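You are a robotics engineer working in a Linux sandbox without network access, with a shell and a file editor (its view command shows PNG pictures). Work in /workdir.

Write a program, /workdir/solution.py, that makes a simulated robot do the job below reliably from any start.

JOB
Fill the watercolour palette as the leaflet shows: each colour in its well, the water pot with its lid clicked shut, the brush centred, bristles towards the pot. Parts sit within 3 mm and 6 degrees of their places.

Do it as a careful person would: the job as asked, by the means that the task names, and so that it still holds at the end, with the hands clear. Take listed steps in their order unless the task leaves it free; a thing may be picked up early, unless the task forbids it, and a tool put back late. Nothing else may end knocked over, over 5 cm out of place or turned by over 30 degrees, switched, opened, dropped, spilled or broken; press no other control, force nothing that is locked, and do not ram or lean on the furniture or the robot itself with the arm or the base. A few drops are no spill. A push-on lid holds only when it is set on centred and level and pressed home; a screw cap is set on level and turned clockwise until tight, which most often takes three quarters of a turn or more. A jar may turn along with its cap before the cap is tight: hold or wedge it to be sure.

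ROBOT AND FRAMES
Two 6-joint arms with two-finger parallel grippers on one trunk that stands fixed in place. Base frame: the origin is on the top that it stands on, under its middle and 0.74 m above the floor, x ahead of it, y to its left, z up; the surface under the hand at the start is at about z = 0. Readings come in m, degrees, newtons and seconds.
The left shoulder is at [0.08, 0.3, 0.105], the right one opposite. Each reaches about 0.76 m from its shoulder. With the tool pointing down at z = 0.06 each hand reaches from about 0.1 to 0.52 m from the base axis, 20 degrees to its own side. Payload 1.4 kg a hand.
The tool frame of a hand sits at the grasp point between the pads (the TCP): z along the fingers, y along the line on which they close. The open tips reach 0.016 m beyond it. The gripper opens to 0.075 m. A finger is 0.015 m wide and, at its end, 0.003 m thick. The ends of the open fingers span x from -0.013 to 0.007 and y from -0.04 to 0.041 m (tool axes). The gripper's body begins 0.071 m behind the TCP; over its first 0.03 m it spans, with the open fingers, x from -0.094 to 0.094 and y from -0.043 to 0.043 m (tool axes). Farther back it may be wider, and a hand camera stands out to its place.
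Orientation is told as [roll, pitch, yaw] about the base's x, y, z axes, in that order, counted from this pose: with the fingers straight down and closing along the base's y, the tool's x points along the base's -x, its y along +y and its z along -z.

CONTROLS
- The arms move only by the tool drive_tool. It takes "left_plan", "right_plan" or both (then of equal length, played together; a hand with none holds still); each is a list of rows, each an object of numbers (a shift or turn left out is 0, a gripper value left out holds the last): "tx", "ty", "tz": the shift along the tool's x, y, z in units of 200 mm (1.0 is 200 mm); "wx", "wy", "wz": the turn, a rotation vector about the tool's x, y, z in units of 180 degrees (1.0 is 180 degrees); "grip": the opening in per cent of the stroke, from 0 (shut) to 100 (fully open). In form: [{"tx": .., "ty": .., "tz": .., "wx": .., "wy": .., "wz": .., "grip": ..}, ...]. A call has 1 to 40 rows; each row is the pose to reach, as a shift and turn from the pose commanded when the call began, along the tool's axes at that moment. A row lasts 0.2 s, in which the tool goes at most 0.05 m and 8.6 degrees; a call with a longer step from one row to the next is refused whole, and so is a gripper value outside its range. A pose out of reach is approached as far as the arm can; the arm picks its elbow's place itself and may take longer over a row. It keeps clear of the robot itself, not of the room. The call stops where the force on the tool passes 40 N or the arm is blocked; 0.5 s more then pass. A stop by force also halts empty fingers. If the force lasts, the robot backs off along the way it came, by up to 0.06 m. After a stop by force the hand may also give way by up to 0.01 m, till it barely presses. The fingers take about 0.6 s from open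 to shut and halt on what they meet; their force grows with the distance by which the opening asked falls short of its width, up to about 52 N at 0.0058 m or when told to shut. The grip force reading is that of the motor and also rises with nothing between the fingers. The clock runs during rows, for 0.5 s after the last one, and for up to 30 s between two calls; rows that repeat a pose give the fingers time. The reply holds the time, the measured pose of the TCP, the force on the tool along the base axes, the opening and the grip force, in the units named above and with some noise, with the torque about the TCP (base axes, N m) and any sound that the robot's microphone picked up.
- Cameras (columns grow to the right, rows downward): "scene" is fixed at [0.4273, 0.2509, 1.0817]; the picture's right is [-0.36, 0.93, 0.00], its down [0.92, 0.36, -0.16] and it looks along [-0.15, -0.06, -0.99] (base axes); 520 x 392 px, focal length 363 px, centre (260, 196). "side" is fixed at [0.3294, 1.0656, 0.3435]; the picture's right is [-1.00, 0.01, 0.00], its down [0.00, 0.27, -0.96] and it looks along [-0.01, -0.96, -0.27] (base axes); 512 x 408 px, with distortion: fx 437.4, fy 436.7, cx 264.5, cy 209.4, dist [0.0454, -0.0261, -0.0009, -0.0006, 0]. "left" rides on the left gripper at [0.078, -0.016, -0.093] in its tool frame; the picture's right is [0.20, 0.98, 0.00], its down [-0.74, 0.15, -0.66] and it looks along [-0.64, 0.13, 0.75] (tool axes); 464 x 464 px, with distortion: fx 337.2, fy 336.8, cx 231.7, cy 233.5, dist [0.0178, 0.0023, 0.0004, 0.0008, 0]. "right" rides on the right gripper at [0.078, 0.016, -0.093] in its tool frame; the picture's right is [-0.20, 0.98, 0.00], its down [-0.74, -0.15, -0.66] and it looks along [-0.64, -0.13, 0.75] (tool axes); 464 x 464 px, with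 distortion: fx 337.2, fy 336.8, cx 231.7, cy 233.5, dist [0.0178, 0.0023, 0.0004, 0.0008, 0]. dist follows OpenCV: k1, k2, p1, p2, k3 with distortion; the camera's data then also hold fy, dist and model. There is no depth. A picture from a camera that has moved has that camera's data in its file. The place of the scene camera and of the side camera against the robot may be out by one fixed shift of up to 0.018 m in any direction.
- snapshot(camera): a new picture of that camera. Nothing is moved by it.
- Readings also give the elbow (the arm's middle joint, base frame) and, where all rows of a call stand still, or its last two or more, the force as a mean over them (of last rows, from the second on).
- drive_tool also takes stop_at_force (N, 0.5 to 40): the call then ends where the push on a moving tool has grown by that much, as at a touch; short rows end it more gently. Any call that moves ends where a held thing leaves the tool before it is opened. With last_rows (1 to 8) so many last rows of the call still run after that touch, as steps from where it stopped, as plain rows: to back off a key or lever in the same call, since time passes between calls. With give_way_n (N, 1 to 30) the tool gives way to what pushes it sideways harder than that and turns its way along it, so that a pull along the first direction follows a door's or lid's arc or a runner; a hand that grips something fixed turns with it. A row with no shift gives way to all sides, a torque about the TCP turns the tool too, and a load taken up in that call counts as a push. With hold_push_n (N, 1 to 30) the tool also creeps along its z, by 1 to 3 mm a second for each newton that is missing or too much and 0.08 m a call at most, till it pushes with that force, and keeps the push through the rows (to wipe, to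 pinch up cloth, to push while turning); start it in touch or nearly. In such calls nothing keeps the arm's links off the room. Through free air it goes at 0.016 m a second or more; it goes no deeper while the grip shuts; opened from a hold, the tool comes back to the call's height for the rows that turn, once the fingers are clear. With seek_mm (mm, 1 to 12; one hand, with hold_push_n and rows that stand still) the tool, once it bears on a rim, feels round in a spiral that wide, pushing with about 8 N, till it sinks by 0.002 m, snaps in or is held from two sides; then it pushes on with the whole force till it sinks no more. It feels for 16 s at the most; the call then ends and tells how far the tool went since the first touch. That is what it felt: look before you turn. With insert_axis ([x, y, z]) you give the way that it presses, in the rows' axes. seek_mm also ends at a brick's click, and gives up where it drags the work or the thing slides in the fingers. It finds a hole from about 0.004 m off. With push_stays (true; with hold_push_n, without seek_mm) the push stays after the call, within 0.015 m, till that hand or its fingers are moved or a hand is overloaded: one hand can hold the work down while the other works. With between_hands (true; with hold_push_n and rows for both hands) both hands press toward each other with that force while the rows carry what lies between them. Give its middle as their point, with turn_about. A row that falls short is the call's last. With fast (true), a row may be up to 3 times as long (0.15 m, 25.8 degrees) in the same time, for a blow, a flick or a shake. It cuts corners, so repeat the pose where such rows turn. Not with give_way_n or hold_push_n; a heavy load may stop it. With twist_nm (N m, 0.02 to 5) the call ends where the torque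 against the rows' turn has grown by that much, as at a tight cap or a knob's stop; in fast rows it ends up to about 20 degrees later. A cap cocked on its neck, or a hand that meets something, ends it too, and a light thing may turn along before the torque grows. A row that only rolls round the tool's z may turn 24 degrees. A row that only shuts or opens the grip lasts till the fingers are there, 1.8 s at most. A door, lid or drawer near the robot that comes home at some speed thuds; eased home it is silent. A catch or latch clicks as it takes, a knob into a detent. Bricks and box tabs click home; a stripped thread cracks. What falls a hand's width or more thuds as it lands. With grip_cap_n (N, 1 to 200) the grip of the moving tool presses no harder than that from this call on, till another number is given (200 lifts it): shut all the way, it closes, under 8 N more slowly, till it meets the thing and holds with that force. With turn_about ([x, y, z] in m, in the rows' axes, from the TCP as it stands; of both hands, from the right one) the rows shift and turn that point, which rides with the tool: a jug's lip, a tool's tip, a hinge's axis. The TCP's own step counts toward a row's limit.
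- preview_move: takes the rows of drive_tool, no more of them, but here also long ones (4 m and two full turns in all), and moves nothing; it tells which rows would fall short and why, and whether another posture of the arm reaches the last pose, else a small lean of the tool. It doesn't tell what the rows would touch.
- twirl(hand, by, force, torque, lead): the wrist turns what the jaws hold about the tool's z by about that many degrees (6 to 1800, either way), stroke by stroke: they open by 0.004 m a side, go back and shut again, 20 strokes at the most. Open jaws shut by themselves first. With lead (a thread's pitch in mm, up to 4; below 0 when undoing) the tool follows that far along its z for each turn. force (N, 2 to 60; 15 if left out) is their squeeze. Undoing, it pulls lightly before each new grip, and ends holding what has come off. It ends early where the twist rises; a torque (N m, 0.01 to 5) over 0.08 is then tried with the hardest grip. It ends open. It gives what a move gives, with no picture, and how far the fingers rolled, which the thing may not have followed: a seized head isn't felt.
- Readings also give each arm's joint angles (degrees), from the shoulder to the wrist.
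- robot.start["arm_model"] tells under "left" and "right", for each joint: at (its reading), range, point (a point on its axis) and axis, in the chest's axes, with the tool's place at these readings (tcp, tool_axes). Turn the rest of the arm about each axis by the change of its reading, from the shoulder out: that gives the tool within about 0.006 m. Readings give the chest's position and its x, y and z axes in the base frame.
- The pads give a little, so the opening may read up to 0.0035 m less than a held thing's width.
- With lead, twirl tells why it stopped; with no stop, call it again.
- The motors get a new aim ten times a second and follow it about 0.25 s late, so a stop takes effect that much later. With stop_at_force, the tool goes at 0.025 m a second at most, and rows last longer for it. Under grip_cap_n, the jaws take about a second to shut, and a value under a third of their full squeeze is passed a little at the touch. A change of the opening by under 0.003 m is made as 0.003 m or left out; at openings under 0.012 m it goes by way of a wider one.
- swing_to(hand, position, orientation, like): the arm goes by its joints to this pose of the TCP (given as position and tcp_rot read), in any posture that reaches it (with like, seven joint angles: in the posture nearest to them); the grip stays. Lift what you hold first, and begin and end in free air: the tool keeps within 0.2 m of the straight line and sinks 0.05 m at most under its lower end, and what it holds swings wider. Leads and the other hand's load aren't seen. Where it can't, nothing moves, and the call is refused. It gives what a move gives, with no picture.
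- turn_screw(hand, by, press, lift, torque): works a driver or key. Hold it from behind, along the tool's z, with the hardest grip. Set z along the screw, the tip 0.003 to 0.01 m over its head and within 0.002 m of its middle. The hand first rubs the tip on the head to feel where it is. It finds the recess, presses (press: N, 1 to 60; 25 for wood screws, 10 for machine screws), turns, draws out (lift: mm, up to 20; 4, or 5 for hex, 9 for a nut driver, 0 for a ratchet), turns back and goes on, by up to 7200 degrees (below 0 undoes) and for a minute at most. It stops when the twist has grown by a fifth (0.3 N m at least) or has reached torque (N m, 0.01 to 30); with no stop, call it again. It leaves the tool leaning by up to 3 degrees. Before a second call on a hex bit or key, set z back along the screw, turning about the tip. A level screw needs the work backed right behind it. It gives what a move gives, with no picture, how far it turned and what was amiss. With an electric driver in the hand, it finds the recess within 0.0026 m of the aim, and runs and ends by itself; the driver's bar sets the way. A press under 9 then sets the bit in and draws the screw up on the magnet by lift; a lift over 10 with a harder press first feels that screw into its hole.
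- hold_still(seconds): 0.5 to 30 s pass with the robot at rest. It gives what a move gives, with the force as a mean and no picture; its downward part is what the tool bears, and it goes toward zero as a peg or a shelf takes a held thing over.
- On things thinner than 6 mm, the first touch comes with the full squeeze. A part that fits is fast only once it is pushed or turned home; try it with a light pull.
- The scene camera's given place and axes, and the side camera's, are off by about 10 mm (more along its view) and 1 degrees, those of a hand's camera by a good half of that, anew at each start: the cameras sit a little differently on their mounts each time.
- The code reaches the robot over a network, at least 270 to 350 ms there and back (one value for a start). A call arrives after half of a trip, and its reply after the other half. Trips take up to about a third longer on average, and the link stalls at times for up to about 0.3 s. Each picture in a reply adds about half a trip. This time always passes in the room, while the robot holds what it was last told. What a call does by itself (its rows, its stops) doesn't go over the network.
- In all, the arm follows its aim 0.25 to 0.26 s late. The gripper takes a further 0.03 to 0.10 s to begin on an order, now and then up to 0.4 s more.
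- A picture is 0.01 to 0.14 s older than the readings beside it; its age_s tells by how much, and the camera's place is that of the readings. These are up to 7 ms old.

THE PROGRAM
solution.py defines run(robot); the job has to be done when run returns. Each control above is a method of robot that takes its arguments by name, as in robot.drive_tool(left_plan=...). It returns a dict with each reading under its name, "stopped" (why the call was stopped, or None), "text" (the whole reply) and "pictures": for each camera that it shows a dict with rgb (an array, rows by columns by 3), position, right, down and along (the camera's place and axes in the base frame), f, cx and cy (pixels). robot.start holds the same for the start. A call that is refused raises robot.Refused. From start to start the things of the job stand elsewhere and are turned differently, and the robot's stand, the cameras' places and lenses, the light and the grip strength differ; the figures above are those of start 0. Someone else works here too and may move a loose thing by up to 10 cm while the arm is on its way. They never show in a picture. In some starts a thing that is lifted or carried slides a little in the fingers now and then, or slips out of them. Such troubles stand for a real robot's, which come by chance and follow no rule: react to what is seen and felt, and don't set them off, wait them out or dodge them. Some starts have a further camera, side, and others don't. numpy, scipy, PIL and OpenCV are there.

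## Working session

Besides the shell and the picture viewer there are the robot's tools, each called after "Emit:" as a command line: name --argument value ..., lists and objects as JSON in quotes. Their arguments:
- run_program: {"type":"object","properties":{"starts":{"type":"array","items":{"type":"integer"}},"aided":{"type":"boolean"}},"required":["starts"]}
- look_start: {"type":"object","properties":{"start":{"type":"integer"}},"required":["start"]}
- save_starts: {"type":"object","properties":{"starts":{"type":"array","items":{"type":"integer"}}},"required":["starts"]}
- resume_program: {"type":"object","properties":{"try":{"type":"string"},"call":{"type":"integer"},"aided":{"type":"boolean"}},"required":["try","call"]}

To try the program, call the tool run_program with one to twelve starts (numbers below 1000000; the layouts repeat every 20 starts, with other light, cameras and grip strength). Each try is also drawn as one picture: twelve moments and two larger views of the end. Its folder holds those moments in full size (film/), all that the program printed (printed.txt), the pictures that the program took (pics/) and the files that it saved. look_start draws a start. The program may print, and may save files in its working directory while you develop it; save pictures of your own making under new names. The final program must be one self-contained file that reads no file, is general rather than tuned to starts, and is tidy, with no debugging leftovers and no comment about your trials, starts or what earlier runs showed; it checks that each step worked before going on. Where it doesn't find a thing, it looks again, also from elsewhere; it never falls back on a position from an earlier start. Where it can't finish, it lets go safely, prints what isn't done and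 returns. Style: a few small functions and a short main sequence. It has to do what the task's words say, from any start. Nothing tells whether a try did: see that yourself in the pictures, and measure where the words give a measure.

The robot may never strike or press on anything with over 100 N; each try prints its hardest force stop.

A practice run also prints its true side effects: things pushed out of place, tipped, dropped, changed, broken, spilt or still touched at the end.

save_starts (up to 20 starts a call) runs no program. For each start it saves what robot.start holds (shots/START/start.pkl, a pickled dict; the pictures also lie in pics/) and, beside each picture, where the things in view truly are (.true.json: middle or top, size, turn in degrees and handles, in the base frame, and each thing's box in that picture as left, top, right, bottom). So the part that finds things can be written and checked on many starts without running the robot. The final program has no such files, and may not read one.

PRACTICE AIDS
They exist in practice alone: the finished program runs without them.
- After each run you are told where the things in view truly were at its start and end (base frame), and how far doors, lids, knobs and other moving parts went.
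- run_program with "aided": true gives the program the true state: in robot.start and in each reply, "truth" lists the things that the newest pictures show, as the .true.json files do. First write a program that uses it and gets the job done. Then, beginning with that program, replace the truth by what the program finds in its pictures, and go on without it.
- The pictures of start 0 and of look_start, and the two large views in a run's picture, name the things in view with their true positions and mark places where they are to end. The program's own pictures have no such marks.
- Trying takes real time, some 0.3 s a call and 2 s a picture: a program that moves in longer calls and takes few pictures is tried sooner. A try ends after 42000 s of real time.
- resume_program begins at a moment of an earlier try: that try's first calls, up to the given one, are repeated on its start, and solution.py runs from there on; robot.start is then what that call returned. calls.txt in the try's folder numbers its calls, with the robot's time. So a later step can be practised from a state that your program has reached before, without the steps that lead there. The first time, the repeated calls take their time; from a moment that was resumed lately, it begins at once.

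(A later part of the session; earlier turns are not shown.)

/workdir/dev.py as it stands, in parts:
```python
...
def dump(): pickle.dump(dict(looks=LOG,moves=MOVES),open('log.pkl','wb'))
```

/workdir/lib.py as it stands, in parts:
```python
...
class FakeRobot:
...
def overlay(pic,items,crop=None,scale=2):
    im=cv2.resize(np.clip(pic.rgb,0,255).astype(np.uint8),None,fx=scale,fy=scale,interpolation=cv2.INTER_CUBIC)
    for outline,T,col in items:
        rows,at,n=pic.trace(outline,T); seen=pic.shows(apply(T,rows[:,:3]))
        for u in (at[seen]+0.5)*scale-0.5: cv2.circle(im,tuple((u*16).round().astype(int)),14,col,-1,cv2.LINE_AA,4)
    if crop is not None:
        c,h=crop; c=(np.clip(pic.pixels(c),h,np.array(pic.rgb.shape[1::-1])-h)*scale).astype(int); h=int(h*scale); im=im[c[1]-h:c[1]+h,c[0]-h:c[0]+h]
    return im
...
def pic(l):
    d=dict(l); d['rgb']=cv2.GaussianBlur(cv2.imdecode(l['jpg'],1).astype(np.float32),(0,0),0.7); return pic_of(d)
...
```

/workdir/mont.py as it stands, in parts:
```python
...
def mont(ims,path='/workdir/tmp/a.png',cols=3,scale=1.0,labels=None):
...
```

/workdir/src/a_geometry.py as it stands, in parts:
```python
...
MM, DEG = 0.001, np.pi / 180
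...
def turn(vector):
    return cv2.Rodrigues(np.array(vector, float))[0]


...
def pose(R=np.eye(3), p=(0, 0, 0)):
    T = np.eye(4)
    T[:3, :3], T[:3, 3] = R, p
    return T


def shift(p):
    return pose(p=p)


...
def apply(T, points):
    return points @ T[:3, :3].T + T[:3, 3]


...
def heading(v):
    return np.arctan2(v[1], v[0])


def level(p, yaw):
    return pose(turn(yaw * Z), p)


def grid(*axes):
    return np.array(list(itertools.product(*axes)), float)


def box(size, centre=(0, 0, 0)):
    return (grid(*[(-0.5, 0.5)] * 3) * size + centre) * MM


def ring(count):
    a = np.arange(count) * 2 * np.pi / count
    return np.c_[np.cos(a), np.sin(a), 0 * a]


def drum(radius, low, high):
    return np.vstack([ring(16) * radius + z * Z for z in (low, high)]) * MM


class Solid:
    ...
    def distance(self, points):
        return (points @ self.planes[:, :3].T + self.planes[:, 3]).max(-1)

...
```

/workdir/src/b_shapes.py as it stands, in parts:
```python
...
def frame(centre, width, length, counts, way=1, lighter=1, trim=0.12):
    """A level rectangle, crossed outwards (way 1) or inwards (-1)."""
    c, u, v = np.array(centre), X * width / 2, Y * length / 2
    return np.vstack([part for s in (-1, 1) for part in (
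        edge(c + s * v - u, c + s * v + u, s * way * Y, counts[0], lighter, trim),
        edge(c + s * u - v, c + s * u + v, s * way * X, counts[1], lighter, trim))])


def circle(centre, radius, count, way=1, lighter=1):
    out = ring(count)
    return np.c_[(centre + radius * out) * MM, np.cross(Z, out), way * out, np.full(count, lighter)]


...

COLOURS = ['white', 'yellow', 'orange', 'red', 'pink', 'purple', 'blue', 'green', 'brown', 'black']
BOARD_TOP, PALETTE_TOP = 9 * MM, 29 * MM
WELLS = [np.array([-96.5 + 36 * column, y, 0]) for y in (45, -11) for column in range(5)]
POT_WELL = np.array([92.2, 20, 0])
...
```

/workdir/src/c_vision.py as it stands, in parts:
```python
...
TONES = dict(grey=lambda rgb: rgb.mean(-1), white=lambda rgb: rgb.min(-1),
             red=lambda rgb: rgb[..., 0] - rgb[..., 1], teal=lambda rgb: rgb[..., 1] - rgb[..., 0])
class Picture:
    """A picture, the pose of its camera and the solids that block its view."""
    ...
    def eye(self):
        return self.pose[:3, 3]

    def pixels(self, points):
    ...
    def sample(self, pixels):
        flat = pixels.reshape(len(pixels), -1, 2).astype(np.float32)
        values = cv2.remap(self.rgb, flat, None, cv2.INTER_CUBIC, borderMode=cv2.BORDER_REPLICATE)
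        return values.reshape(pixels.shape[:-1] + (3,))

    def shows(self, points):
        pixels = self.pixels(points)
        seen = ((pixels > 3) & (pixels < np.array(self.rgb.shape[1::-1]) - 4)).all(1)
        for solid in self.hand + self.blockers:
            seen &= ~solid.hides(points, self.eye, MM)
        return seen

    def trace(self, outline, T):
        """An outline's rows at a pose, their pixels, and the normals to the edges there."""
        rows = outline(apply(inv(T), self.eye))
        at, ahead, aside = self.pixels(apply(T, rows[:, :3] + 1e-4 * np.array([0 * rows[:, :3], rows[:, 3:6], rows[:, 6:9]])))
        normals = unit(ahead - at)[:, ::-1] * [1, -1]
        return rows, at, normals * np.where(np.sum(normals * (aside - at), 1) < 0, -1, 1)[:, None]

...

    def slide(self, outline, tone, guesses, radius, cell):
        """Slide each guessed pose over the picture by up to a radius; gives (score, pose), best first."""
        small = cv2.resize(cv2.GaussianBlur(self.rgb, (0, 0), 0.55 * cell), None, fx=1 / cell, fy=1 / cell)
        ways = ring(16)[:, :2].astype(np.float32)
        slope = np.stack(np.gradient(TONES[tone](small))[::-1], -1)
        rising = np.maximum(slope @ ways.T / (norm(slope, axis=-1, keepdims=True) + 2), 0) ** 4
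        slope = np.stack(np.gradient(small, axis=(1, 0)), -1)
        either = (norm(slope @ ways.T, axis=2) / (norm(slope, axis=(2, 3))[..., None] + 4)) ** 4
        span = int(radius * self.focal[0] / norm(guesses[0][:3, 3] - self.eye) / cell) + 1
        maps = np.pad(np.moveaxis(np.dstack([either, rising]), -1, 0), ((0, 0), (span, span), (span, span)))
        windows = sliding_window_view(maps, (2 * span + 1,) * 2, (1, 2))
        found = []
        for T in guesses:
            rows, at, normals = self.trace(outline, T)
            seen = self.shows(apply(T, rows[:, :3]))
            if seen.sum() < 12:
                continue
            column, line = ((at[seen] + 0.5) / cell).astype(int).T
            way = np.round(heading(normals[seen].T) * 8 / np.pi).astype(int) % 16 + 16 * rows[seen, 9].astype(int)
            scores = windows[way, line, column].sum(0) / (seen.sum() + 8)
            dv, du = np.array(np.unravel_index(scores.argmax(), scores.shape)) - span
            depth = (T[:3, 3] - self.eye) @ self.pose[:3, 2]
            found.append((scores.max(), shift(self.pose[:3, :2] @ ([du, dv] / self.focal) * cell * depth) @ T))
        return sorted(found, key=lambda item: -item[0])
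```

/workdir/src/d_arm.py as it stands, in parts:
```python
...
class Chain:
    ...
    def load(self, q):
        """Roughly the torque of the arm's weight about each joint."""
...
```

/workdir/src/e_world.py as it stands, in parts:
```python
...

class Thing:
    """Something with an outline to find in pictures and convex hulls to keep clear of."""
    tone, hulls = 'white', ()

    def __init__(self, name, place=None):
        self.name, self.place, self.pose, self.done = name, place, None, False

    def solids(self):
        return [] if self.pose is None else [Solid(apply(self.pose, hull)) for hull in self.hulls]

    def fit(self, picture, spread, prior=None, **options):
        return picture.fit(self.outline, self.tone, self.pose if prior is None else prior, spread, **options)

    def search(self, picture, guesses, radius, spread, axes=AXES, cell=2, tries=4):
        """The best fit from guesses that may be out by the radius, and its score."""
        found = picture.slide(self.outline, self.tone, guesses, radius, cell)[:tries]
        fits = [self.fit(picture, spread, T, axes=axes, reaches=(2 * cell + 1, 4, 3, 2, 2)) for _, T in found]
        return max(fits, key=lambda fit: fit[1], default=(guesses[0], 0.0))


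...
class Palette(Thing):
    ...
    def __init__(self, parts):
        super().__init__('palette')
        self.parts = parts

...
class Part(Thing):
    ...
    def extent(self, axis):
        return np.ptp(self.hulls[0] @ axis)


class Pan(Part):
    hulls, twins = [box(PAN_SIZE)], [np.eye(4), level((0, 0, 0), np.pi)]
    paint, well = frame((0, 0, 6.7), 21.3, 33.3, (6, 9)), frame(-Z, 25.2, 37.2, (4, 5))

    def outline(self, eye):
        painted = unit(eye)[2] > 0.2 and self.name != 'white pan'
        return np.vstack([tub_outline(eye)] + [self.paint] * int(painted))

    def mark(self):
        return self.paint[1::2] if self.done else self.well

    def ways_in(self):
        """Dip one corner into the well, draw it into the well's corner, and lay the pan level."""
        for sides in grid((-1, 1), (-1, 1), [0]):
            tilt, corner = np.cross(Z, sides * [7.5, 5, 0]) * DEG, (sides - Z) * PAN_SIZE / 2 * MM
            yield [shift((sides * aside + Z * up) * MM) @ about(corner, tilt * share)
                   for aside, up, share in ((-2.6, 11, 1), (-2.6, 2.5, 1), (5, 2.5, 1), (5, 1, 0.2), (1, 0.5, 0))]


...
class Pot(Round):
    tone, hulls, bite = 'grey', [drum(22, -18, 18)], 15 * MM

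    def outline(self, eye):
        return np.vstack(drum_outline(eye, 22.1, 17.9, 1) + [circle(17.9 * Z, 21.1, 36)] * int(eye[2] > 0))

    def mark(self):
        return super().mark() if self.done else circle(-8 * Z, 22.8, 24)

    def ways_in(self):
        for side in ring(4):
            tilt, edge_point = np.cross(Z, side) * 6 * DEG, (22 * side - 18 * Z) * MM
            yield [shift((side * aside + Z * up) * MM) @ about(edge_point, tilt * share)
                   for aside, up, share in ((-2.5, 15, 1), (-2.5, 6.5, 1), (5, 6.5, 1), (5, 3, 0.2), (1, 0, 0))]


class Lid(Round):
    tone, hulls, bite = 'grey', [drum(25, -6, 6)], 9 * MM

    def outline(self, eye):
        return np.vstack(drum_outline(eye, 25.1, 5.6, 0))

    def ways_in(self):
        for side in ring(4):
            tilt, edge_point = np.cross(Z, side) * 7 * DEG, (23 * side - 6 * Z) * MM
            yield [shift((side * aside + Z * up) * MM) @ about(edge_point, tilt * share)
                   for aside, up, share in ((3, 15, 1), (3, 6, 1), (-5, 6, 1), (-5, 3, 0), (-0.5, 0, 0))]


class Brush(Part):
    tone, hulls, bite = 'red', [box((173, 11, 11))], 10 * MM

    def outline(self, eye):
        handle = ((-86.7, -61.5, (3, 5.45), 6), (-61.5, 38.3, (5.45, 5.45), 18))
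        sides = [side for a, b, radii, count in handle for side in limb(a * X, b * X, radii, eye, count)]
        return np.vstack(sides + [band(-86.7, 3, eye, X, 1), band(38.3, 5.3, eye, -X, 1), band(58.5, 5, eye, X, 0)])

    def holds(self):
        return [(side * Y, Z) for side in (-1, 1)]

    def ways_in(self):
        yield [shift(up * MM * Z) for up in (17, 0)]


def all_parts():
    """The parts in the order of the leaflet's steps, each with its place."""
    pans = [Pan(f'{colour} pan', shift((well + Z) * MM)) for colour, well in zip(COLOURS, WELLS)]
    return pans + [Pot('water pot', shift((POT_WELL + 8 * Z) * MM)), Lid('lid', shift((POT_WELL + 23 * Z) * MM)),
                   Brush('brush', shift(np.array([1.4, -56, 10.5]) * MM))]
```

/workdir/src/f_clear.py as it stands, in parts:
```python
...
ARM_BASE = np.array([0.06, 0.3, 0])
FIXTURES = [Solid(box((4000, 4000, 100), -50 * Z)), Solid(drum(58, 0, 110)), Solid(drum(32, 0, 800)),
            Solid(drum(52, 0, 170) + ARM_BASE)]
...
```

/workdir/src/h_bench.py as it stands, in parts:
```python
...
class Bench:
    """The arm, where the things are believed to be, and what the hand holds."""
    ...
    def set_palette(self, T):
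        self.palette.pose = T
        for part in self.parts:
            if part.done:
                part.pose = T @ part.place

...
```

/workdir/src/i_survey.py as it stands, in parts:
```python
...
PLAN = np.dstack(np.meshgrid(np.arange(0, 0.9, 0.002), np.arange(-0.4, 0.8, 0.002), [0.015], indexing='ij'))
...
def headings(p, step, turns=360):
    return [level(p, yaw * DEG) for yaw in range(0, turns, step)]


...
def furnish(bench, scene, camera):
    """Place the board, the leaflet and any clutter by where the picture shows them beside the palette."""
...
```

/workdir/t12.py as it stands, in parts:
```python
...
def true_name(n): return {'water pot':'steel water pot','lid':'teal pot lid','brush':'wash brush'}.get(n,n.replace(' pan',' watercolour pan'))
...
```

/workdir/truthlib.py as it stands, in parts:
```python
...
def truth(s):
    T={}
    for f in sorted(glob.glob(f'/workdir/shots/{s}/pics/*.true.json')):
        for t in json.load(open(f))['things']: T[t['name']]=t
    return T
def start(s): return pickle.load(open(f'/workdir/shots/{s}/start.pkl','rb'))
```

View /workdir/tmp/a.png

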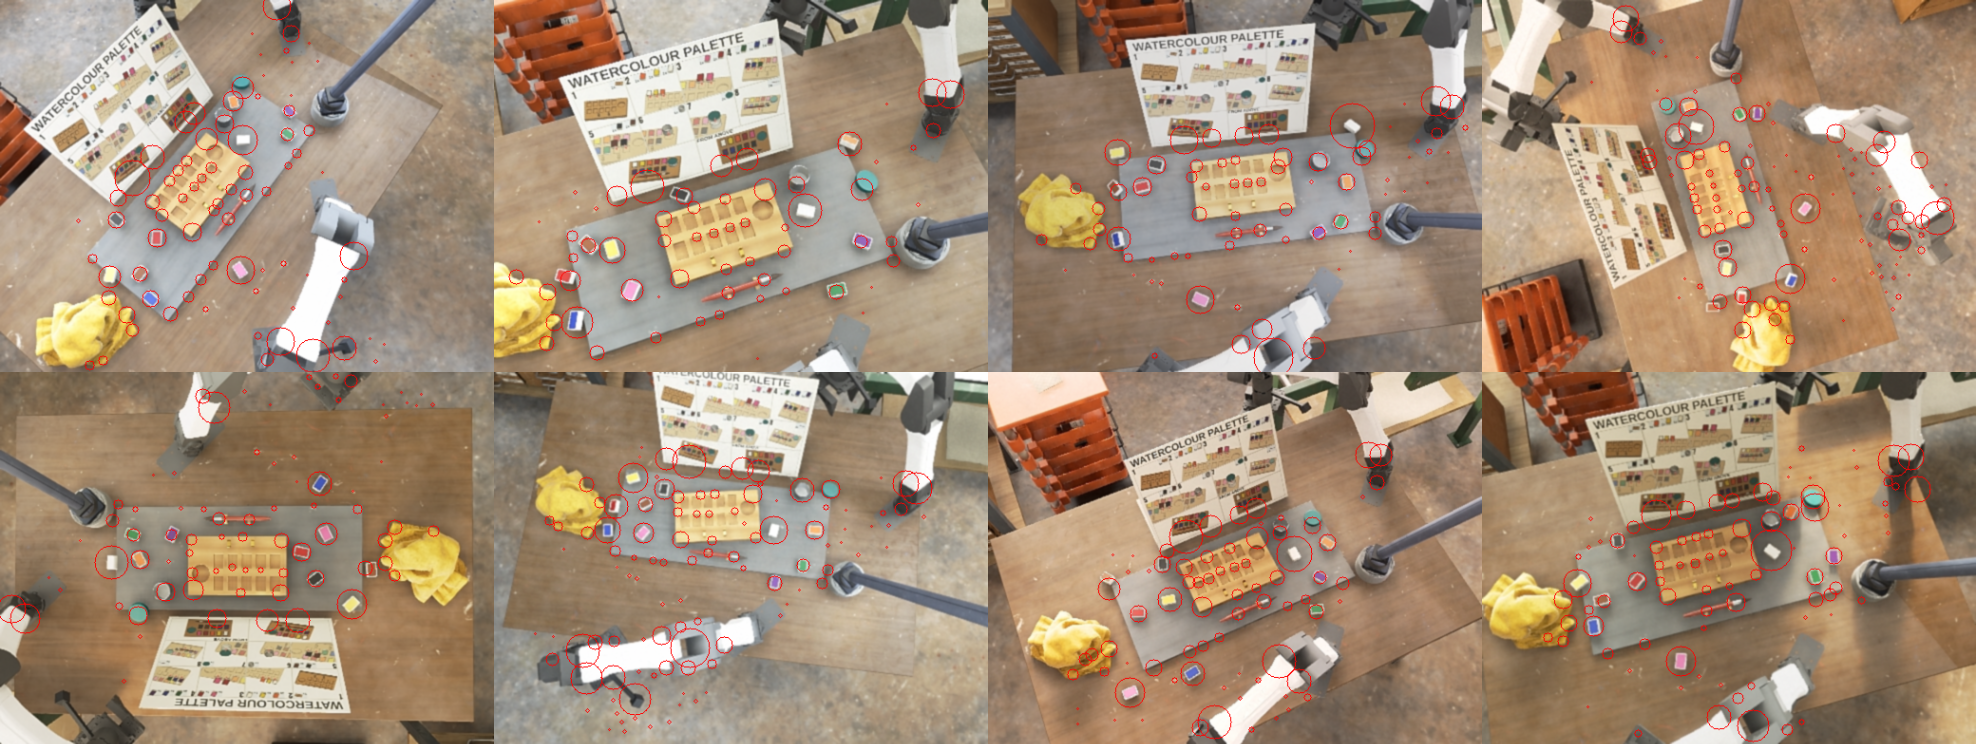

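```bash
cd /workdir && cat > t13.py <<'E'
from t12 import *
REG=pickle.load(open('tmp/reg.pkl','rb'))
def blobs(picture):
    plan=cv2.GaussianBlur(picture.sample(picture.pixels(PLAN)),(0,0),0.8)
    slope=np.stack(np.gradient(plan,axis=(0,1)),-1)
    walls=[]
    for way in ring(12)[:,:2]:
        wall=norm(slope@way,axis=2); wall=np.maximum(wall-0.6*norm(slope@[way[1],-way[0]],axis=2),0)
        walls.append(np.max([np.roll(wall,np.round(-r*way).astype(int),(0,1)) for r in range(2,14)],0))
    walls=np.sort(np.array(walls).reshape(6,2,*wall.shape).transpose(1,0,2,3).reshape(12,*wall.shape),0)
    contrast=cv2.GaussianBlur(np.exp(np.log(walls+1).mean(0)),(0,0),3)
    peaks=(contrast==cv2.dilate(contrast,np.ones((15,15))))&(contrast>5)
    o=np.argsort(-contrast[peaks]); points=PLAN[peaks][o]; c=contrast[peaks][o]
    ok=picture.shows(points)&(np.abs(norm(points-ARM_BASE,axis=1)-0.39)<0.3)
    return points[ok],c[ok]
if __name__=='__main__':
  ims=[]
  import io,contextlib
  for s in [x for x in range(60) if x%20 in (2,3,6,8,10,15,19)]:
    b=Bench(FakeRobot(s)); scene=Picture(start(s)['pictures']['scene']); cam,P,_=REG[s]; b.set_palette(P)
    with contextlib.redirect_stdout(io.StringIO()): furnish(b,scene,inv(P)@cam)
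    scene.blockers=b.leaflet.solids()+FIXTURES[1:]+b.clutter
    t0=time.time(); pts,c=blobs(scene); tr=truth(s); out=[]
    for p in b.parts:
        d=norm(pts[:,:2]-tr[true_name(p.name)]['centre'][:2],axis=1); i=d.argmin(); out.append(f'{i}:{c[i]:.0f}' if d[i]<0.015 else f'{p.name[:5]}?{d[i]*1000:.0f}')
    print(s,len(pts),' '.join(out),round(time.time()-t0,1))
    im=scene.rgb.astype(np.uint8).copy()
    for u,k in zip(scene.pixels(pts),c): cv2.circle(im,tuple(u.round().astype(int)),int(k/3),(255,0,0),1)
    ims.append(im)
  mont(ims[:8],cols=4,scale=0.95)
E
python3 t13.py
```

```text
2 75 2:30 5:28 8:23 6:27 1:32 10:21 3:29 9:23 4:28 0:32 7:25 14:19 brush?33 0.5
3 55 3:35 4:35 6:32 2:37 5:33 9:26 1:40 7:30 8:30 0:42 10:25 12:23 brush?33 0.5
6 68 0:41 5:29 11:22 6:28 4:33 8:24 1:36 10:23 3:34 2:35 7:25 9:23 brush?33 0.5
8 81 3:32 9:23 10:23 4:31 1:33 7:25 0:36 6:28 8:24 2:33 5:29 27:12 brush?26 0.6
10 64 4:31 1:35 10:25 5:30 6:29 9:26 3:32 8:28 0:36 2:34 7:28 11:22 brush?34 0.5
15 84 6:28 5:29 11:21 1:35 9:24 7:28 0:35 10:22 4:29 2:34 8:27 12:20 brush?32 0.5
19 62 1:34 5:29 8:23 7:24 0:37 6:25 3:30 4:29 9:22 2:32 11:20 23:17 brush?34 0.5
22 65 0:39 4:30 12:20 5:29 1:36 10:25 2:32 7:26 6:29 3:32 11:24 8:26 brush?33 0.5
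23 83 3:24 8:20 4:24 1:29 9:18 11:17 2:27 6:22 7:21 5:23 0:34 10:17 brush?34 0.5
26 76 0:38 6:25 11:21 8:24 2:33 9:22 5:29 10:22 3:31 4:30 1:34 7:24 brush?33 0.5
28 73 0:35 11:20 8:23 5:28 4:30 2:31 3:30 6:27 9:23 1:31 7:24 26:15 brush?33 0.5
30 72 6:27 7:25 11:20 4:29 5:27 10:21 2:31 8:24 3:29 1:33 9:21 0:33 brush?22 0.5
35 76 0:36 5:29 10:22 2:35 6:27 4:32 1:35 8:26 7:27 3:33 9:24 12:18 brush?32 0.5
39 73 0:43 5:32 9:28 8:29 1:38 10:27 4:32 7:30 3:33 2:34 6:31 35:14 brush?32 0.5
42 69 0:37 3:30 9:24 5:26 1:32 6:26 2:30 8:24 7:26 4:28 10:21 15:16 brush?33 0.5
43 81 2:36 5:33 4:34 3:35 8:29 11:25 1:38 9:29 7:30 0:39 6:31 14:22 brush?33 0.5
46 62 1:31 5:26 10:17 6:21 2:31 8:20 3:29 9:18 0:32 4:26 7:21 11:17 brush?34 0.5
48 85 5:30 10:24 11:24 3:33 2:35 6:30 0:38 8:27 4:31 1:35 7:28 29:14 brush?33 0.5
50 64 1:37 4:34 10:26 7:31 6:32 11:25 3:35 8:29 0:38 2:37 9:28 5:33 brush?34 0.5
55 62 5:28 6:28 13:20 0:39 7:27 4:29 1:38 11:22 3:30 2:36 water?18 8:24 brush?34 0.7
59 77 2:35 6:29 10:25 5:31 1:36 9:26 4:32 7:29 3:34 0:40 8:27 34:14 brush?31 0.5
```

View /workdir/tmp/a.png

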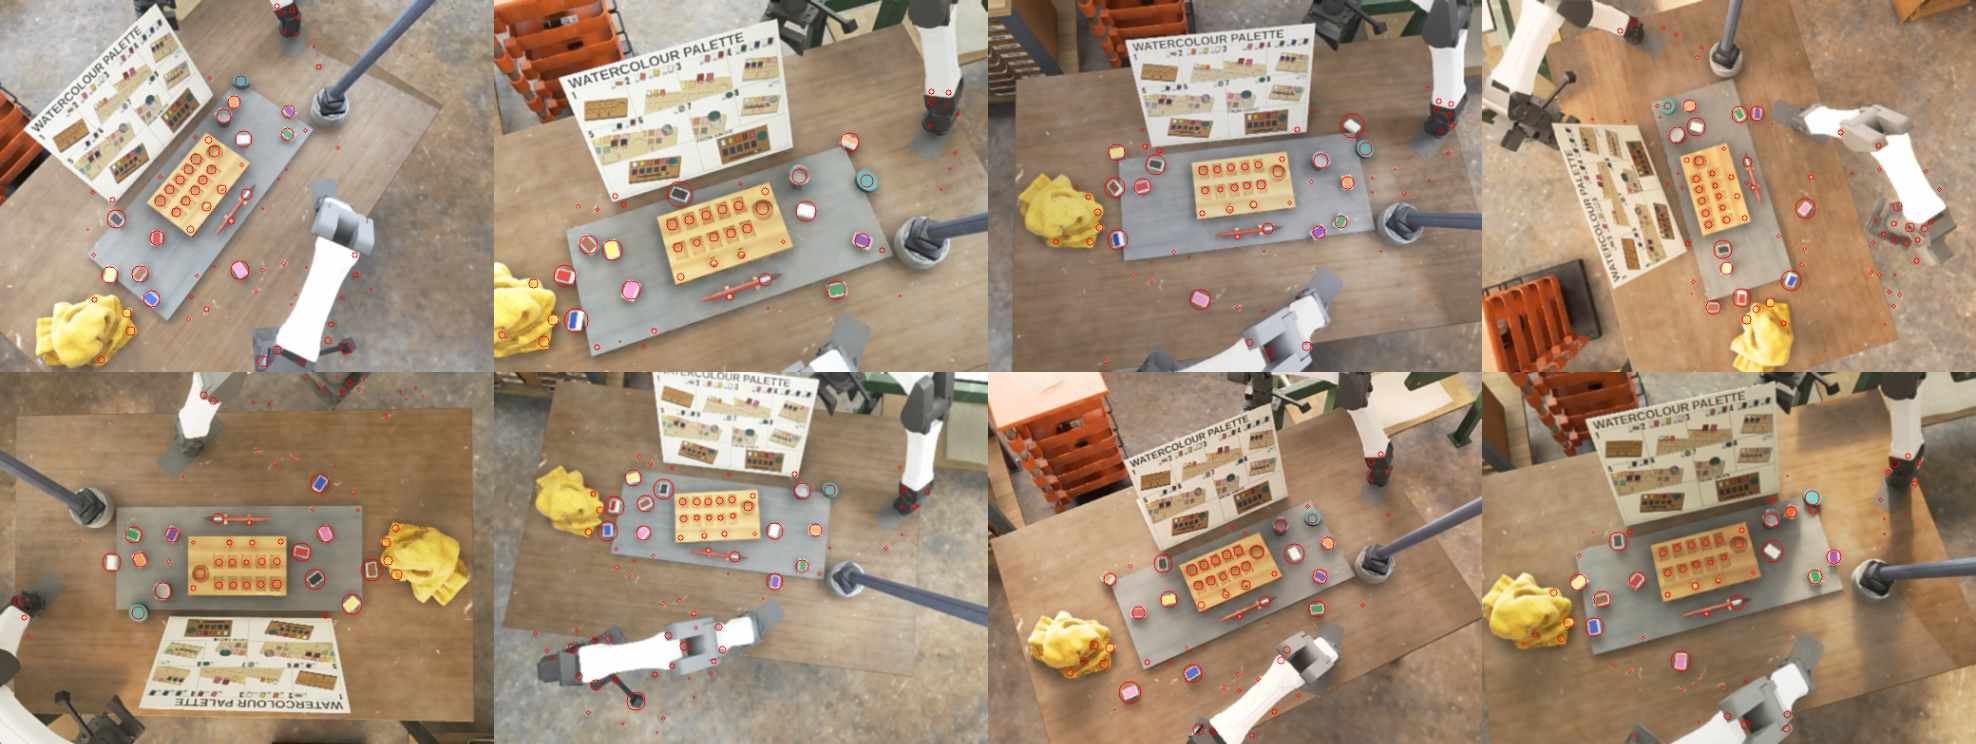

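```bash
cd /workdir && cat > t14.py <<'E'
from t12 import *
REG=pickle.load(open('tmp/reg.pkl','rb'))
data={}
for s in range(60):
    scene=Picture(start(s)['pictures']['scene']); scene.pose,P,_=REG[s]; tr=truth(s)
    B=level([0.361,0.177,0.009],-135*DEG) if s%20!=17 else level([0.325,0.212,0.009],-135*DEG)
    grey=np.median(scene.sample(scene.pixels(apply(B,grid(np.linspace(-.28,.28,15),np.linspace(-.11,.11,7),[0])))[:,None])[:,0],0)
    for p in all_parts()[:12]:
        t=tr[true_name(p.name)]; top=np.r_[t['centre'][:2],t['centre'][2]+t['size'][2]/2]
        pts=top+grid((-3,0,3),(-3,0,3),[0])*MM; c=np.median(scene.sample(scene.pixels(pts)[:,None])[:,0],0)
        data[s,p.name]=(c,grey)
pickle.dump(data,open('tmp/col.pkl','wb'))
im=np.full((900,1800,3),200,np.uint8)
for (s,n),(c,g) in data.items():
    for k,cc in enumerate((c,c/g*g.mean())):
        a,b=cc[0]-cc[1],(cc[0]+cc[1])/2-cc[2]; u=(int(300+900*k+3*a),int(500-3*b))
        cv2.circle(im,u,7,tuple(map(int,c)),-1); cv2.putText(im,n[:2],(u[0]-7,u[1]+3),0,0.35,(0,0,0))
cv2.imwrite('tmp/a.png',im[:,:,::-1])
for p in all_parts()[:12]: print(p.name,np.median([data[s,p.name][0] for s in range(60)],0).round())
E
python3 t14.py
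```

```text
white pan [253. 251. 246.]
yellow pan [249. 240. 135.]
orange pan [247. 176. 110.]
red pan [215.  87.  83.]
pink pan [243. 156. 203.]
purple pan [142.  94. 175.]
blue pan [ 80. 100. 195.]
green pan [ 92. 166. 109.]
brown pan [170. 109.  80.]
black pan [82. 81. 76.]
water pot [175. 173. 169.]
lid [108. 176. 169.]
```

View /workdir/tmp/a.png

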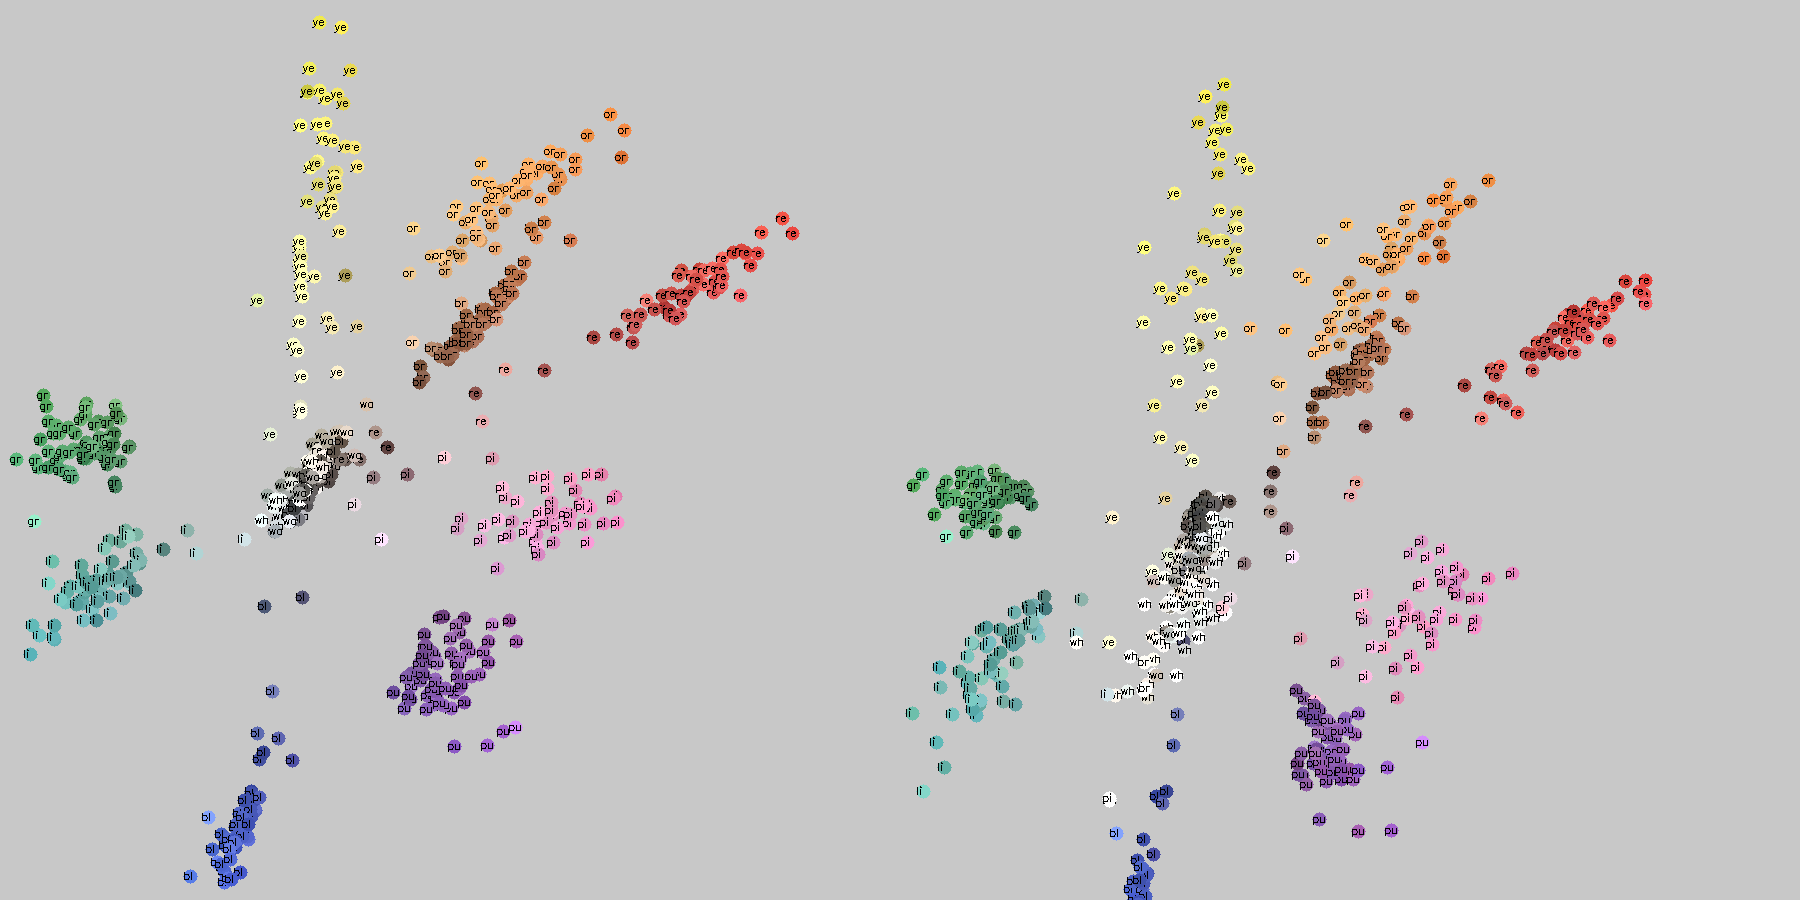

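```bash
cd /workdir && python3 - <<'E'
p='/workdir/src/b_shapes.py'; s=open(p).read()
s=s.replace("""COLOURS = ['white', 'yellow', 'orange', 'red', 'pink', 'purple', 'blue', 'green', 'brown', 'black']
""","""PAINTS = dict(white=(245, 243, 238), yellow=(245, 235, 130), orange=(240, 170, 105), red=(215, 87, 83), pink=(240, 155, 200),
              purple=(142, 94, 175), blue=(80, 100, 195), green=(92, 166, 109), brown=(170, 109, 80), black=(82, 81, 76))
""")
open(p,'w').write(s)
p='/workdir/src/e_world.py'; s=open(p).read()
s=s.replace("""    def __init__(self, name, place=None):
        self.name, self.place, self.pose, self.done = name, place, None, False
""","""    def __init__(self, name, place=None, tint=None):
        self.name, self.place, self.tint, self.pose, self.done = name, place, tint, None, False
""")
s=s.replace("""    pans = [Pan(f'{colour} pan', shift((well + Z) * MM)) for colour, well in zip(COLOURS, WELLS)]
    return pans + [Pot('water pot', shift((POT_WELL + 8 * Z) * MM)), Lid('lid', shift((POT_WELL + 23 * Z) * MM)),
                   Brush('brush', shift(np.array([1.4, -56, 10.5]) * MM))]
""","""    pans = [Pan(f'{colour} pan', shift((well + Z) * MM), PAINTS[colour]) for colour, well in zip(PAINTS, WELLS)]
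    return pans + [Pot('water pot', shift((POT_WELL + 8 * Z) * MM), (175, 173, 169)),
                   Lid('lid', shift((POT_WELL + 23 * Z) * MM), (108, 176, 169)),
                   Brush('brush', shift(np.array([1.4, -56, 10.5]) * MM), (200, 100, 85))]
""")
open(p,'w').write(s)
E
cat > t15.py <<'E'
from t12 import *
def blobs(picture):
    plan=cv2.GaussianBlur(picture.sample(picture.pixels(PLAN)),(0,0),0.8)
    slope=np.stack(np.gradient(plan,axis=(0,1)),-1)
    walls=[]
    for x,y,_ in ring(12):
        wall=np.maximum(norm(slope@[x,y],axis=2)-0.6*norm(slope@[y,-x],axis=2),0)
        walls.append(np.max([np.roll(wall,(round(r*x),round(r*y)),(0,1)) for r in range(2,14)],0))
    contrast=cv2.GaussianBlur(np.exp(np.log1p(walls).mean(0)),(0,0),3)
    peaks=(contrast==cv2.dilate(contrast,np.ones((15,15))))&(contrast>5)
    o=np.argsort(-contrast[peaks]); points=PLAN[peaks][o]; c=contrast[peaks][o]
    ok=picture.shows(points)&(np.abs(norm(points-ARM_BASE,axis=1)-0.39)<0.3)
    return points[ok],c[ok]
def world(run):
    s=int(run.split('start')[1]); b=Bench(FakeRobot(s%20)); W=pickle.load(open(f'runs/{run}/world.pkl','rb'))
    b.palette.pose,b.board.pose,b.leaflet.pose=W['palette'],W['board'],W['leaflet']
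    t=truth(s%20)['beech palette']; M=W['palette']@inv(level(np.r_[t['centre'][:2],0.029],t['yaw']*DEG))
    return b,{p.name:apply(M,np.array(truth(s%20)[true_name(p.name)]['centre'])) for p in b.parts}
if __name__=='__main__':
  for run in ('011_start0','011_start3'):
    b,tr=world(run); L=load(run)['looks']; res={n:[] for n in tr}; false=[]
    for i,l in enumerate(L[7:],7):
        p=pic(l); p.blockers=b.leaflet.solids()+FIXTURES[1:]; pts,c=blobs(p); ok=norm(pts-p.eye,axis=1)<0.35; pts,c=pts[ok],c[ok]; used=set()
        for n,t in tr.items():
            if norm(t-p.eye)<0.33 and all(p.shows(t+0.015*ring(4))):
                d=norm(pts-t,axis=1) if len(pts) else np.array([9]); k=d.argmin(); used.add(k); res[n].append(f'{c[k]:.0f}/{d[k]*1000:.0f}' if d[k]<0.03 else f'#{i}?')
        false+=[round(x) for k,x in enumerate(c) if k not in used]
    for n in res: print(n,' '.join(res[n]))
    print(len(L),np.bincount(false))
E
python3 t15.py
```

```text
white pan 32/5 21/21 21/15 31/7
yellow pan #18? 31/5 28/8
orange pan 25/6 30/7 31/5 34/7
red pan 19/8 32/4 26/8 25/8
pink pan 24/3 21/2
purple pan 32/5 23/4 30/3 20/11 19/13
blue pan 33/8 36/10 35/12
green pan 21/12 33/8 17/6 19/7
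brown pan 32/5
black pan 44/2
water pot 32/15
lid 25/7 25/8
brush #9? #13?
39 [ 0  0  0  0  0  8 16 19 24 18 14 12  6 15  7  5  2  2  4  6 11 11  8  6  4  8  6 11 14  8  8  2  0  2  1  2  0  0  0  0  2]
white pan 39/1
yellow pan 35/5 31/5 32/4 36/3
orange pan 35/5 33/4 22/6
red pan 42/6 45/9 46/9 38/13
pink pan 30/4 27/5 33/1
purple pan 24/1 17/6 19/4 32/6 23/1 18/8 33/4
blue pan 44/6
green pan 34/9 33/9 38/9
brown pan 39/4 33/5
black pan 43/8 42/6
water pot 26/16
lid 26/5 23/5 24/5 26/4 27/5 28/5
brush #9? #16?
42 [ 0  0  0  0  0  5 26 20 25 23 16 18 19 12  9  5 10  9  8  3  6  3  6  3  4 11 16  8  9  5  1  1  1  2  0  2  0  0  1  1  0  1  1  1  1  0  0  1]
```

```bash
cd /workdir && python3 - <<'E'
p='/workdir/src/c_vision.py'; s=open(p).read()
a=s.index("    def slide(self"); 
s=s[:a]+'''    @functools.lru_cache(maxsize=4)
    def edge_maps(self, tone):
        """At half the size: how clearly the picture changes, and how clearly it gets lighter, in each of 16 ways."""
        small = cv2.resize(cv2.GaussianBlur(self.rgb, (0, 0), 1.1), None, fx=0.5, fy=0.5)
        ways = ring(16)[:, :2].astype(np.float32)
        slope = np.stack(np.gradient(TONES[tone](small))[::-1], -1)
        rising = np.maximum(slope @ ways.T / (norm(slope, axis=-1, keepdims=True) + 2), 0) ** 4
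        slope = np.stack(np.gradient(small, axis=(1, 0)), -1)
        either = (norm(slope @ ways.T, axis=2) / (norm(slope, axis=(2, 3))[..., None] + 4)) ** 4
        return np.moveaxis(np.dstack([either, rising]), -1, 0).copy()

    def slide(self, outline, tone, guesses, radius):
        """Slide each guessed pose over the picture by up to a radius; gives (score, pose), best first."""
        span = int(radius * self.focal[0] / norm(guesses[0][:3, 3] - self.eye) / 2) + 1
        windows = sliding_window_view(np.pad(self.edge_maps(tone), ((0, 0), (span, span), (span, span))), (2 * span + 1,) * 2, (1, 2))
        found = []
        for T in guesses:
            rows, at, normals = self.trace(outline, T)
            seen = self.shows(apply(T, rows[:, :3]))
            if seen.sum() < 12:
                continue
            column, line = ((at[seen] + 0.5) / 2).astype(int).T
            way = np.round(heading(normals[seen].T) * 8 / np.pi).astype(int) % 16 + 16 * rows[seen, 9].astype(int)
            scores = windows[way, line, column].sum(0) / (seen.sum() + 8)
            dv, du = np.array(np.unravel_index(scores.argmax(), scores.shape)) - span
            depth = (T[:3, 3] - self.eye) @ self.pose[:3, 2]
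            found.append((scores.max(), shift(self.pose[:3, :2] @ ([du, dv] / self.focal) * 2 * depth) @ T))
        return sorted(found, key=lambda item: -item[0])
'''
s=s.replace('''    def shows(self, points):''','''    def colour(self, points):
        return np.median(self.sample(self.pixels(points)), 0)

    def shows(self, points):''')
open(p,'w').write(s)
p='/workdir/src/e_world.py'; s=open(p).read()
s=s.replace("axes=AXES, cell=2, tries=4)","axes=AXES, tries=4)").replace("guesses, radius, cell)[:tries]","guesses, radius)[:tries]").replace("reaches=(2 * cell + 1, 4, 3, 2, 2))","reaches=(5, 4, 3, 2, 2))")
s=s.replace("""    paint, well = frame((0, 0, 6.7), 21.3, 33.3, (6, 9)), frame(-Z, 25.2, 37.2, (4, 5))
""","""    paint, well = frame((0, 0, 6.7), 21.3, 33.3, (6, 9)), frame(-Z, 25.2, 37.2, (4, 5))
    face = grid((-4, 0, 4), (-8, 0, 8), [7]) * MM
    rests = lying(15, 180, (0, 0)) + lying(20, 360, (20, 0), (0, 25), (90, 0), (0, 90))
""")
s=s.replace("""    tone, hulls, bite = 'grey', [drum(22, -18, 18)], 15 * MM
""","""    tone, hulls, bite = 'grey', [drum(22, -18, 18)], 15 * MM
    face, rests = ring(8) * 12 * MM + 18 * MM * Z, [AXES] + lying(15, 360, (15, 0), (90, 0))
""")
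s=s.replace("""    tone, hulls, bite = 'grey', [drum(25, -6, 6)], 9 * MM
""","""    tone, hulls, bite = 'grey', [drum(25, -6, 6)], 9 * MM
    face, rests = ring(8) * 15 * MM + 6 * MM * Z, [AXES] + lying(30, 360, (15, 0))
""")
s=s.replace("""    tone, hulls, bite = 'red', [box((173, 11, 11))], 10 * MM
""","""    tone, hulls, bite = 'red', [box((173, 11, 11))], 10 * MM
    face, rests = np.linspace(-55 * MM * X, 20 * MM * X, 9), lying(4, 360, (0, 0))
""")
s=s.replace("""class Thing:
""","""def lying(step, turns, *tilts):
    \"\"\"Attitudes with some tilts about a thing's x and y, each at all headings.\"\"\"
    return [turn(yaw * DEG * Z) @ turn(np.r_[tilt, 0] * DEG) for tilt in tilts for yaw in range(0, turns, step)]


class Thing:
""",1)
open(p,'w').write(s)
E
cat > t16.py <<'E'
from t15 import *
def ground(bench,eye,point):
    for thing in (bench.palette,bench.board,None):
        top=0.002 if thing is None else thing.pose[2,3]
        hit=eye+(point-eye)*(top+10*MM-eye[2])/(point[2]-eye[2])-10*MM*Z
        if thing is None or thing.solids()[0].distance(hit-MM*Z)<0: return hit
PROBES=[Pan('white pan'),Pan('pan'),Pot('pot'),Lid('lid'),Brush('brush')]
def recognise(bench,p,point):
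    g=ground(bench,p.eye,point); out=[]
    for probe in PROBES[:4]:
        guesses=[pose(R,g+Z*probe.extent(R[2])/2) for R in probe.rests]
        out.append(probe.search(p,guesses,0.018,(10,10,4,12,12,12),tries=3))
    return out
if __name__=='__main__':
  for run in ('011_start0','011_start3'):
    b,tr=world(run); L=load(run)['looks']; res={n:[] for n in tr}; false=[]; t0=time.time(); ims=[];lab=[]
    for i,l in enumerate(L[7:],7):
        p=pic(l); p.blockers=b.leaflet.solids()+FIXTURES[1:]; pts,c=blobs(p); ok=(norm(pts-p.eye,axis=1)<0.33)&(c>14); pts,c=pts[ok],c[ok]
        for pt in pts:
            out=recognise(b,p,pt); k=np.argmax([o[1] for o in out]); T,sc=out[k]; n=min(tr,key=lambda n:norm(tr[n]-T[:3,3])); d=T[:3,3]-tr[n]
            txt=f"#{i} {'/'.join(f'{o[1]*100:.0f}' for o in out)} t{np.degrees(np.arccos(T[2,2])):.0f}"
            if norm(d)<0.02: res[n].append(txt+f' e{norm(d)*1000:.0f}')
            elif sc>0.45: false.append(txt); ims.append(overlay(p,[(PROBES[k].outline,T,(255,0,0))],(T[:3,3],60),1.5)); lab.append(txt)
    for n in res: print(n,truth(int(run[-1]))[true_name(n)]['tilt'],' | '.join(res[n]))
    print(false,time.time()-t0)
    mont(ims,f'tmp/f{run[-1]}.png',cols=10,labels=lab)
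E
python3 t16.py
```

```text
white pan 0 #12 76/43/33/41 t1 e3 | #15 81/61/28/24 t9 e5 | #28 79/73/21/21 t2 e6 | #35 89/74/44/28 t5 e8
yellow pan 14 #20 84/62/27/37 t13 e3 | #21 62/62/19/38 t16 e5 | #34 81/74/55/39 t15 e5
orange pan 15 #26 62/68/30/33 t14 e5 | #28 82/71/40/40 t13 e7 | #32 81/66/30/29 t27 e6 | #35 77/74/34/34 t17 e7
red pan 18 #18 77/32/21/32 t17 e4 | #20 81/73/26/32 t17 e3 | #21 78/66/24/26 t18 e3 | #31 74/78/23/20 t17 e5
pink pan 0 #10 76/74/21/26 t6 e3 | #11 69/67/46/48 t20 e13 | #14 80/69/23/30 t2 e4 | #22 81/81/36/50 t90 e18
purple pan 0 #16 79/76/41/33 t3 e5 | #19 71/72/25/25 t3 e5 | #28 84/78/40/27 t2 e5 | #29 50/64/16/28 t3 e5 | #33 45/62/17/26 t3 e5
blue pan 0 #14 83/79/26/24 t3 e3 | #17 84/72/28/33 t3 e6 | #24 83/77/29/25 t11 e6
green pan 0 #19 60/47/22/32 t10 e14 | #28 78/72/26/35 t7 e5 | #29 47/42/23/30 t28 e12 | #33 36/28/27/34 t25 e17 | #35 81/76/36/35 t3 e8
brown pan 0 #10 70/74/20/54 t15 e11 | #18 56/64/25/28 t2 e3 | #20 48/65/29/47 t2 e3 | #34 90/81/52/40 t20 e6
black pan 28 #7 77/63/30/40 t28 e4 | #8 0/79/43/43 t21 e4 | #11 67/88/36/35 t34 e15
water pot 0 #15 33/25/59/51 t1 e3
lid 11 #15 49/42/53/73 t11 e4 | #25 34/34/38/81 t11 e4 | #26 50/37/23/54 t7 e4 | #32 32/30/60/65 t11 e6
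brush 9 
['#7 59/48/30/32 t25', '#7 50/45/29/32 t14', '#7 56/50/24/29 t4', '#7 48/38/26/27 t3', '#7 48/32/27/34 t5', '#7 63/37/31/30 t31', '#7 60/93/0/0 t8', '#7 50/34/35/22 t24', '#7 37/46/23/33 t94', '#8 49/48/25/27 t25', '#8 55/49/22/31 t4', '#8 55/47/26/34 t1', '#8 48/42/32/26 t12', '#8 58/43/30/31 t11', '#8 69/53/27/29 t24', '#8 60/82/32/59 t13', '#8 51/45/26/28 t12', '#8 65/65/36/41 t14', '#9 57/51/30/32 t18', '#9 46/46/37/32 t80', '#9 48/41/30/29 t21', '#9 50/46/31/29 t14', '#9 58/59/24/25 t87', '#10 48/40/27/28 t10', '#10 58/40/26/27 t10', '#10 52/51/31/49 t23', '#10 52/52/32/29 t90', '#10 54/43/34/32 t31', '#10 61/39/41/34 t17', '#11 48/46/26/28 t2', '#11 54/41/24/26 t5', '#11 48/39/23/28 t4', '#11 47/47/27/30 t92', '#11 69/70/24/38 t91', '#12 58/58/31/32 t83', '#12 57/42/23/31 t23', '#12 35/35/41/60 t14', '#13 55/50/23/32 t19', '#13 65/65/31/33 t94', '#13 53/41/35/31 t29', '#13 68/49/35/28 t2', '#15 77/81/36/71 t20', '#15 66/71/31/47 t7', '#16 70/70/37/39 t89', '#16 62/45/26/25 t21', '#17 50/37/28/27 t24', '#18 38/38/46/35 t89', '#18 63/46/16/33 t15', '#18 43/48/35/52 t29', '#19 65/55/24/28 t21', '#22 46/40/18/19 t22', '#23 65/45/36/41 t16', '#23 41/47/29/24 t90', '#30 52/60/33/28 t92', '#32 71/30/24/47 t32', '#34 44/47/27/36 t85', '#34 46/39/34/37 t24', '#38 62/45/38/40 t31'] 65.48809599876404
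white pan 0 #9 79/74/48/42 t22 e2 | #11 77/74/41/45 t3 e1 | #15 84/73/25/22 t7 e3 | #17 87/79/53/44 t2 e2
yellow pan 0 #8 87/70/50/47 t0 e2 | #10 85/71/32/41 t1 e2 | #19 79/72/27/22 t7 e3 | #24 78/72/24/34 t1 e2
orange pan 25 #27 79/75/25/26 t20 e7 | #30 92/92/28/41 t90 e10 | #37 84/67/29/36 t27 e17 | #40 79/77/30/36 t24 e5 | #41 73/63/22/28 t23 e4 | #41 73/63/16/25 t24 e7
red pan 14 #19 88/72/31/34 t14 e4 | #23 88/77/35/32 t13 e4 | #24 88/72/27/32 t14 e4 | #28 84/72/21/32 t15 e6
pink pan 0 #8 82/72/25/36 t2 e2 | #13 92/80/30/59 t1 e3 | #19 79/76/28/31 t6 e2 | #20 81/76/35/41 t3 e3
purple pan 0 #11 74/83/58/49 t1 e6 | #17 80/78/28/21 t28 e5 | #21 70/53/22/34 t14 e7 | #21 70/50/23/30 t14 e9 | #25 70/57/24/33 t17 e7 | #29 78/71/32/36 t2 e3 | #30 84/74/33/36 t10 e6 | #31 84/77/30/26 t3 e7 | #33 65/56/26/32 t13 e5 | #33 62/54/21/30 t15 e10 | #39 82/73/25/29 t5 e5
blue pan 31 #19 90/73/47/54 t30 e6 | #24 89/70/35/51 t31 e6 | #28 93/64/28/27 t29 e2
green pan 0 #16 78/75/22/28 t2 e2 | #21 89/82/45/44 t6 e5 | #25 82/77/32/30 t5 e5 | #31 85/77/26/33 t3 e4
brown pan 0 #19 81/73/28/34 t0 e2 | #23 91/76/32/40 t3 e6 | #24 81/71/26/29 t1 e3
black pan 0 #7 78/71/34/35 t1 e2 | #8 72/71/38/52 t15 e4 | #10 77/76/25/32 t0 e1 | #14 86/71/36/38 t2 e6
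water pot 0 
lid 15 #15 27/31/62/76 t15 e2 | #17 32/29/47/78 t15 e2 | #17 18/18/20/58 t13 e9 | #29 30/29/37/78 t15 e3 | #30 34/31/61/79 t15 e2 | #31 27/26/45/78 t14 e3 | #39 34/34/39/81 t15 e2
brush 9 
['#7 68/56/27/37 t23', '#7 48/45/26/30 t30', '#7 51/35/26/29 t8', '#7 50/50/40/22 t97', '#7 53/50/26/31 t5', '#7 60/52/27/33 t27', '#7 62/75/0/58 t30', '#7 73/0/50/48 t0', '#8 66/68/42/55 t12', '#8 56/54/28/44 t21', '#8 49/44/32/33 t8', '#8 52/53/41/20 t92', '#9 62/36/35/29 t42', '#9 60/56/34/42 t19', '#9 53/45/23/28 t22', '#9 76/63/24/23 t8', '#10 47/36/39/32 t26', '#10 47/40/24/27 t21', '#10 45/45/18/26 t92', '#10 54/42/24/26 t5', '#10 68/79/24/35 t90', '#11 47/37/46/41 t21', '#11 46/36/31/32 t17', '#11 48/44/29/38 t2', '#11 49/44/33/31 t20', '#11 42/41/23/48 t16', '#12 51/46/46/35 t6', '#12 72/56/36/46 t2', '#12 56/55/25/35 t18', '#13 53/39/31/56 t17', '#13 61/46/33/33 t4', '#13 48/40/29/30 t10', '#13 64/47/30/37 t3', '#13 55/38/27/35 t27', '#13 46/46/38/24 t82', '#14 54/48/23/27 t13', '#14 53/47/20/28 t1', '#14 28/26/22/73 t21', '#14 64/60/32/32 t7', '#14 49/47/38/26 t13', '#14 0/47/41/47 t90', '#15 33/27/59/63 t3', '#15 62/64/45/44 t3', '#15 45/28/26/48 t9', '#15 69/37/17/37 t25', '#15 50/50/23/21 t87', '#16 52/57/45/38 t26', '#16 50/52/40/32 t92', '#19 55/55/33/31 t92', '#19 48/51/40/41 t83', '#19 47/45/37/37 t92', '#22 56/56/45/21 t86', '#24 45/41/36/30 t4', '#24 68/68/32/39 t92', '#26 54/51/23/27 t21', '#28 45/45/35/32 t23', '#28 37/50/28/36 t31', '#35 55/38/34/35 t25', '#36 46/45/31/39 t24', '#36 48/36/45/46 t31', '#36 51/33/28/34 t32', '#36 52/49/51/24 t1', '#41 67/67/39/40 t81'] 69.35339570045471
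```

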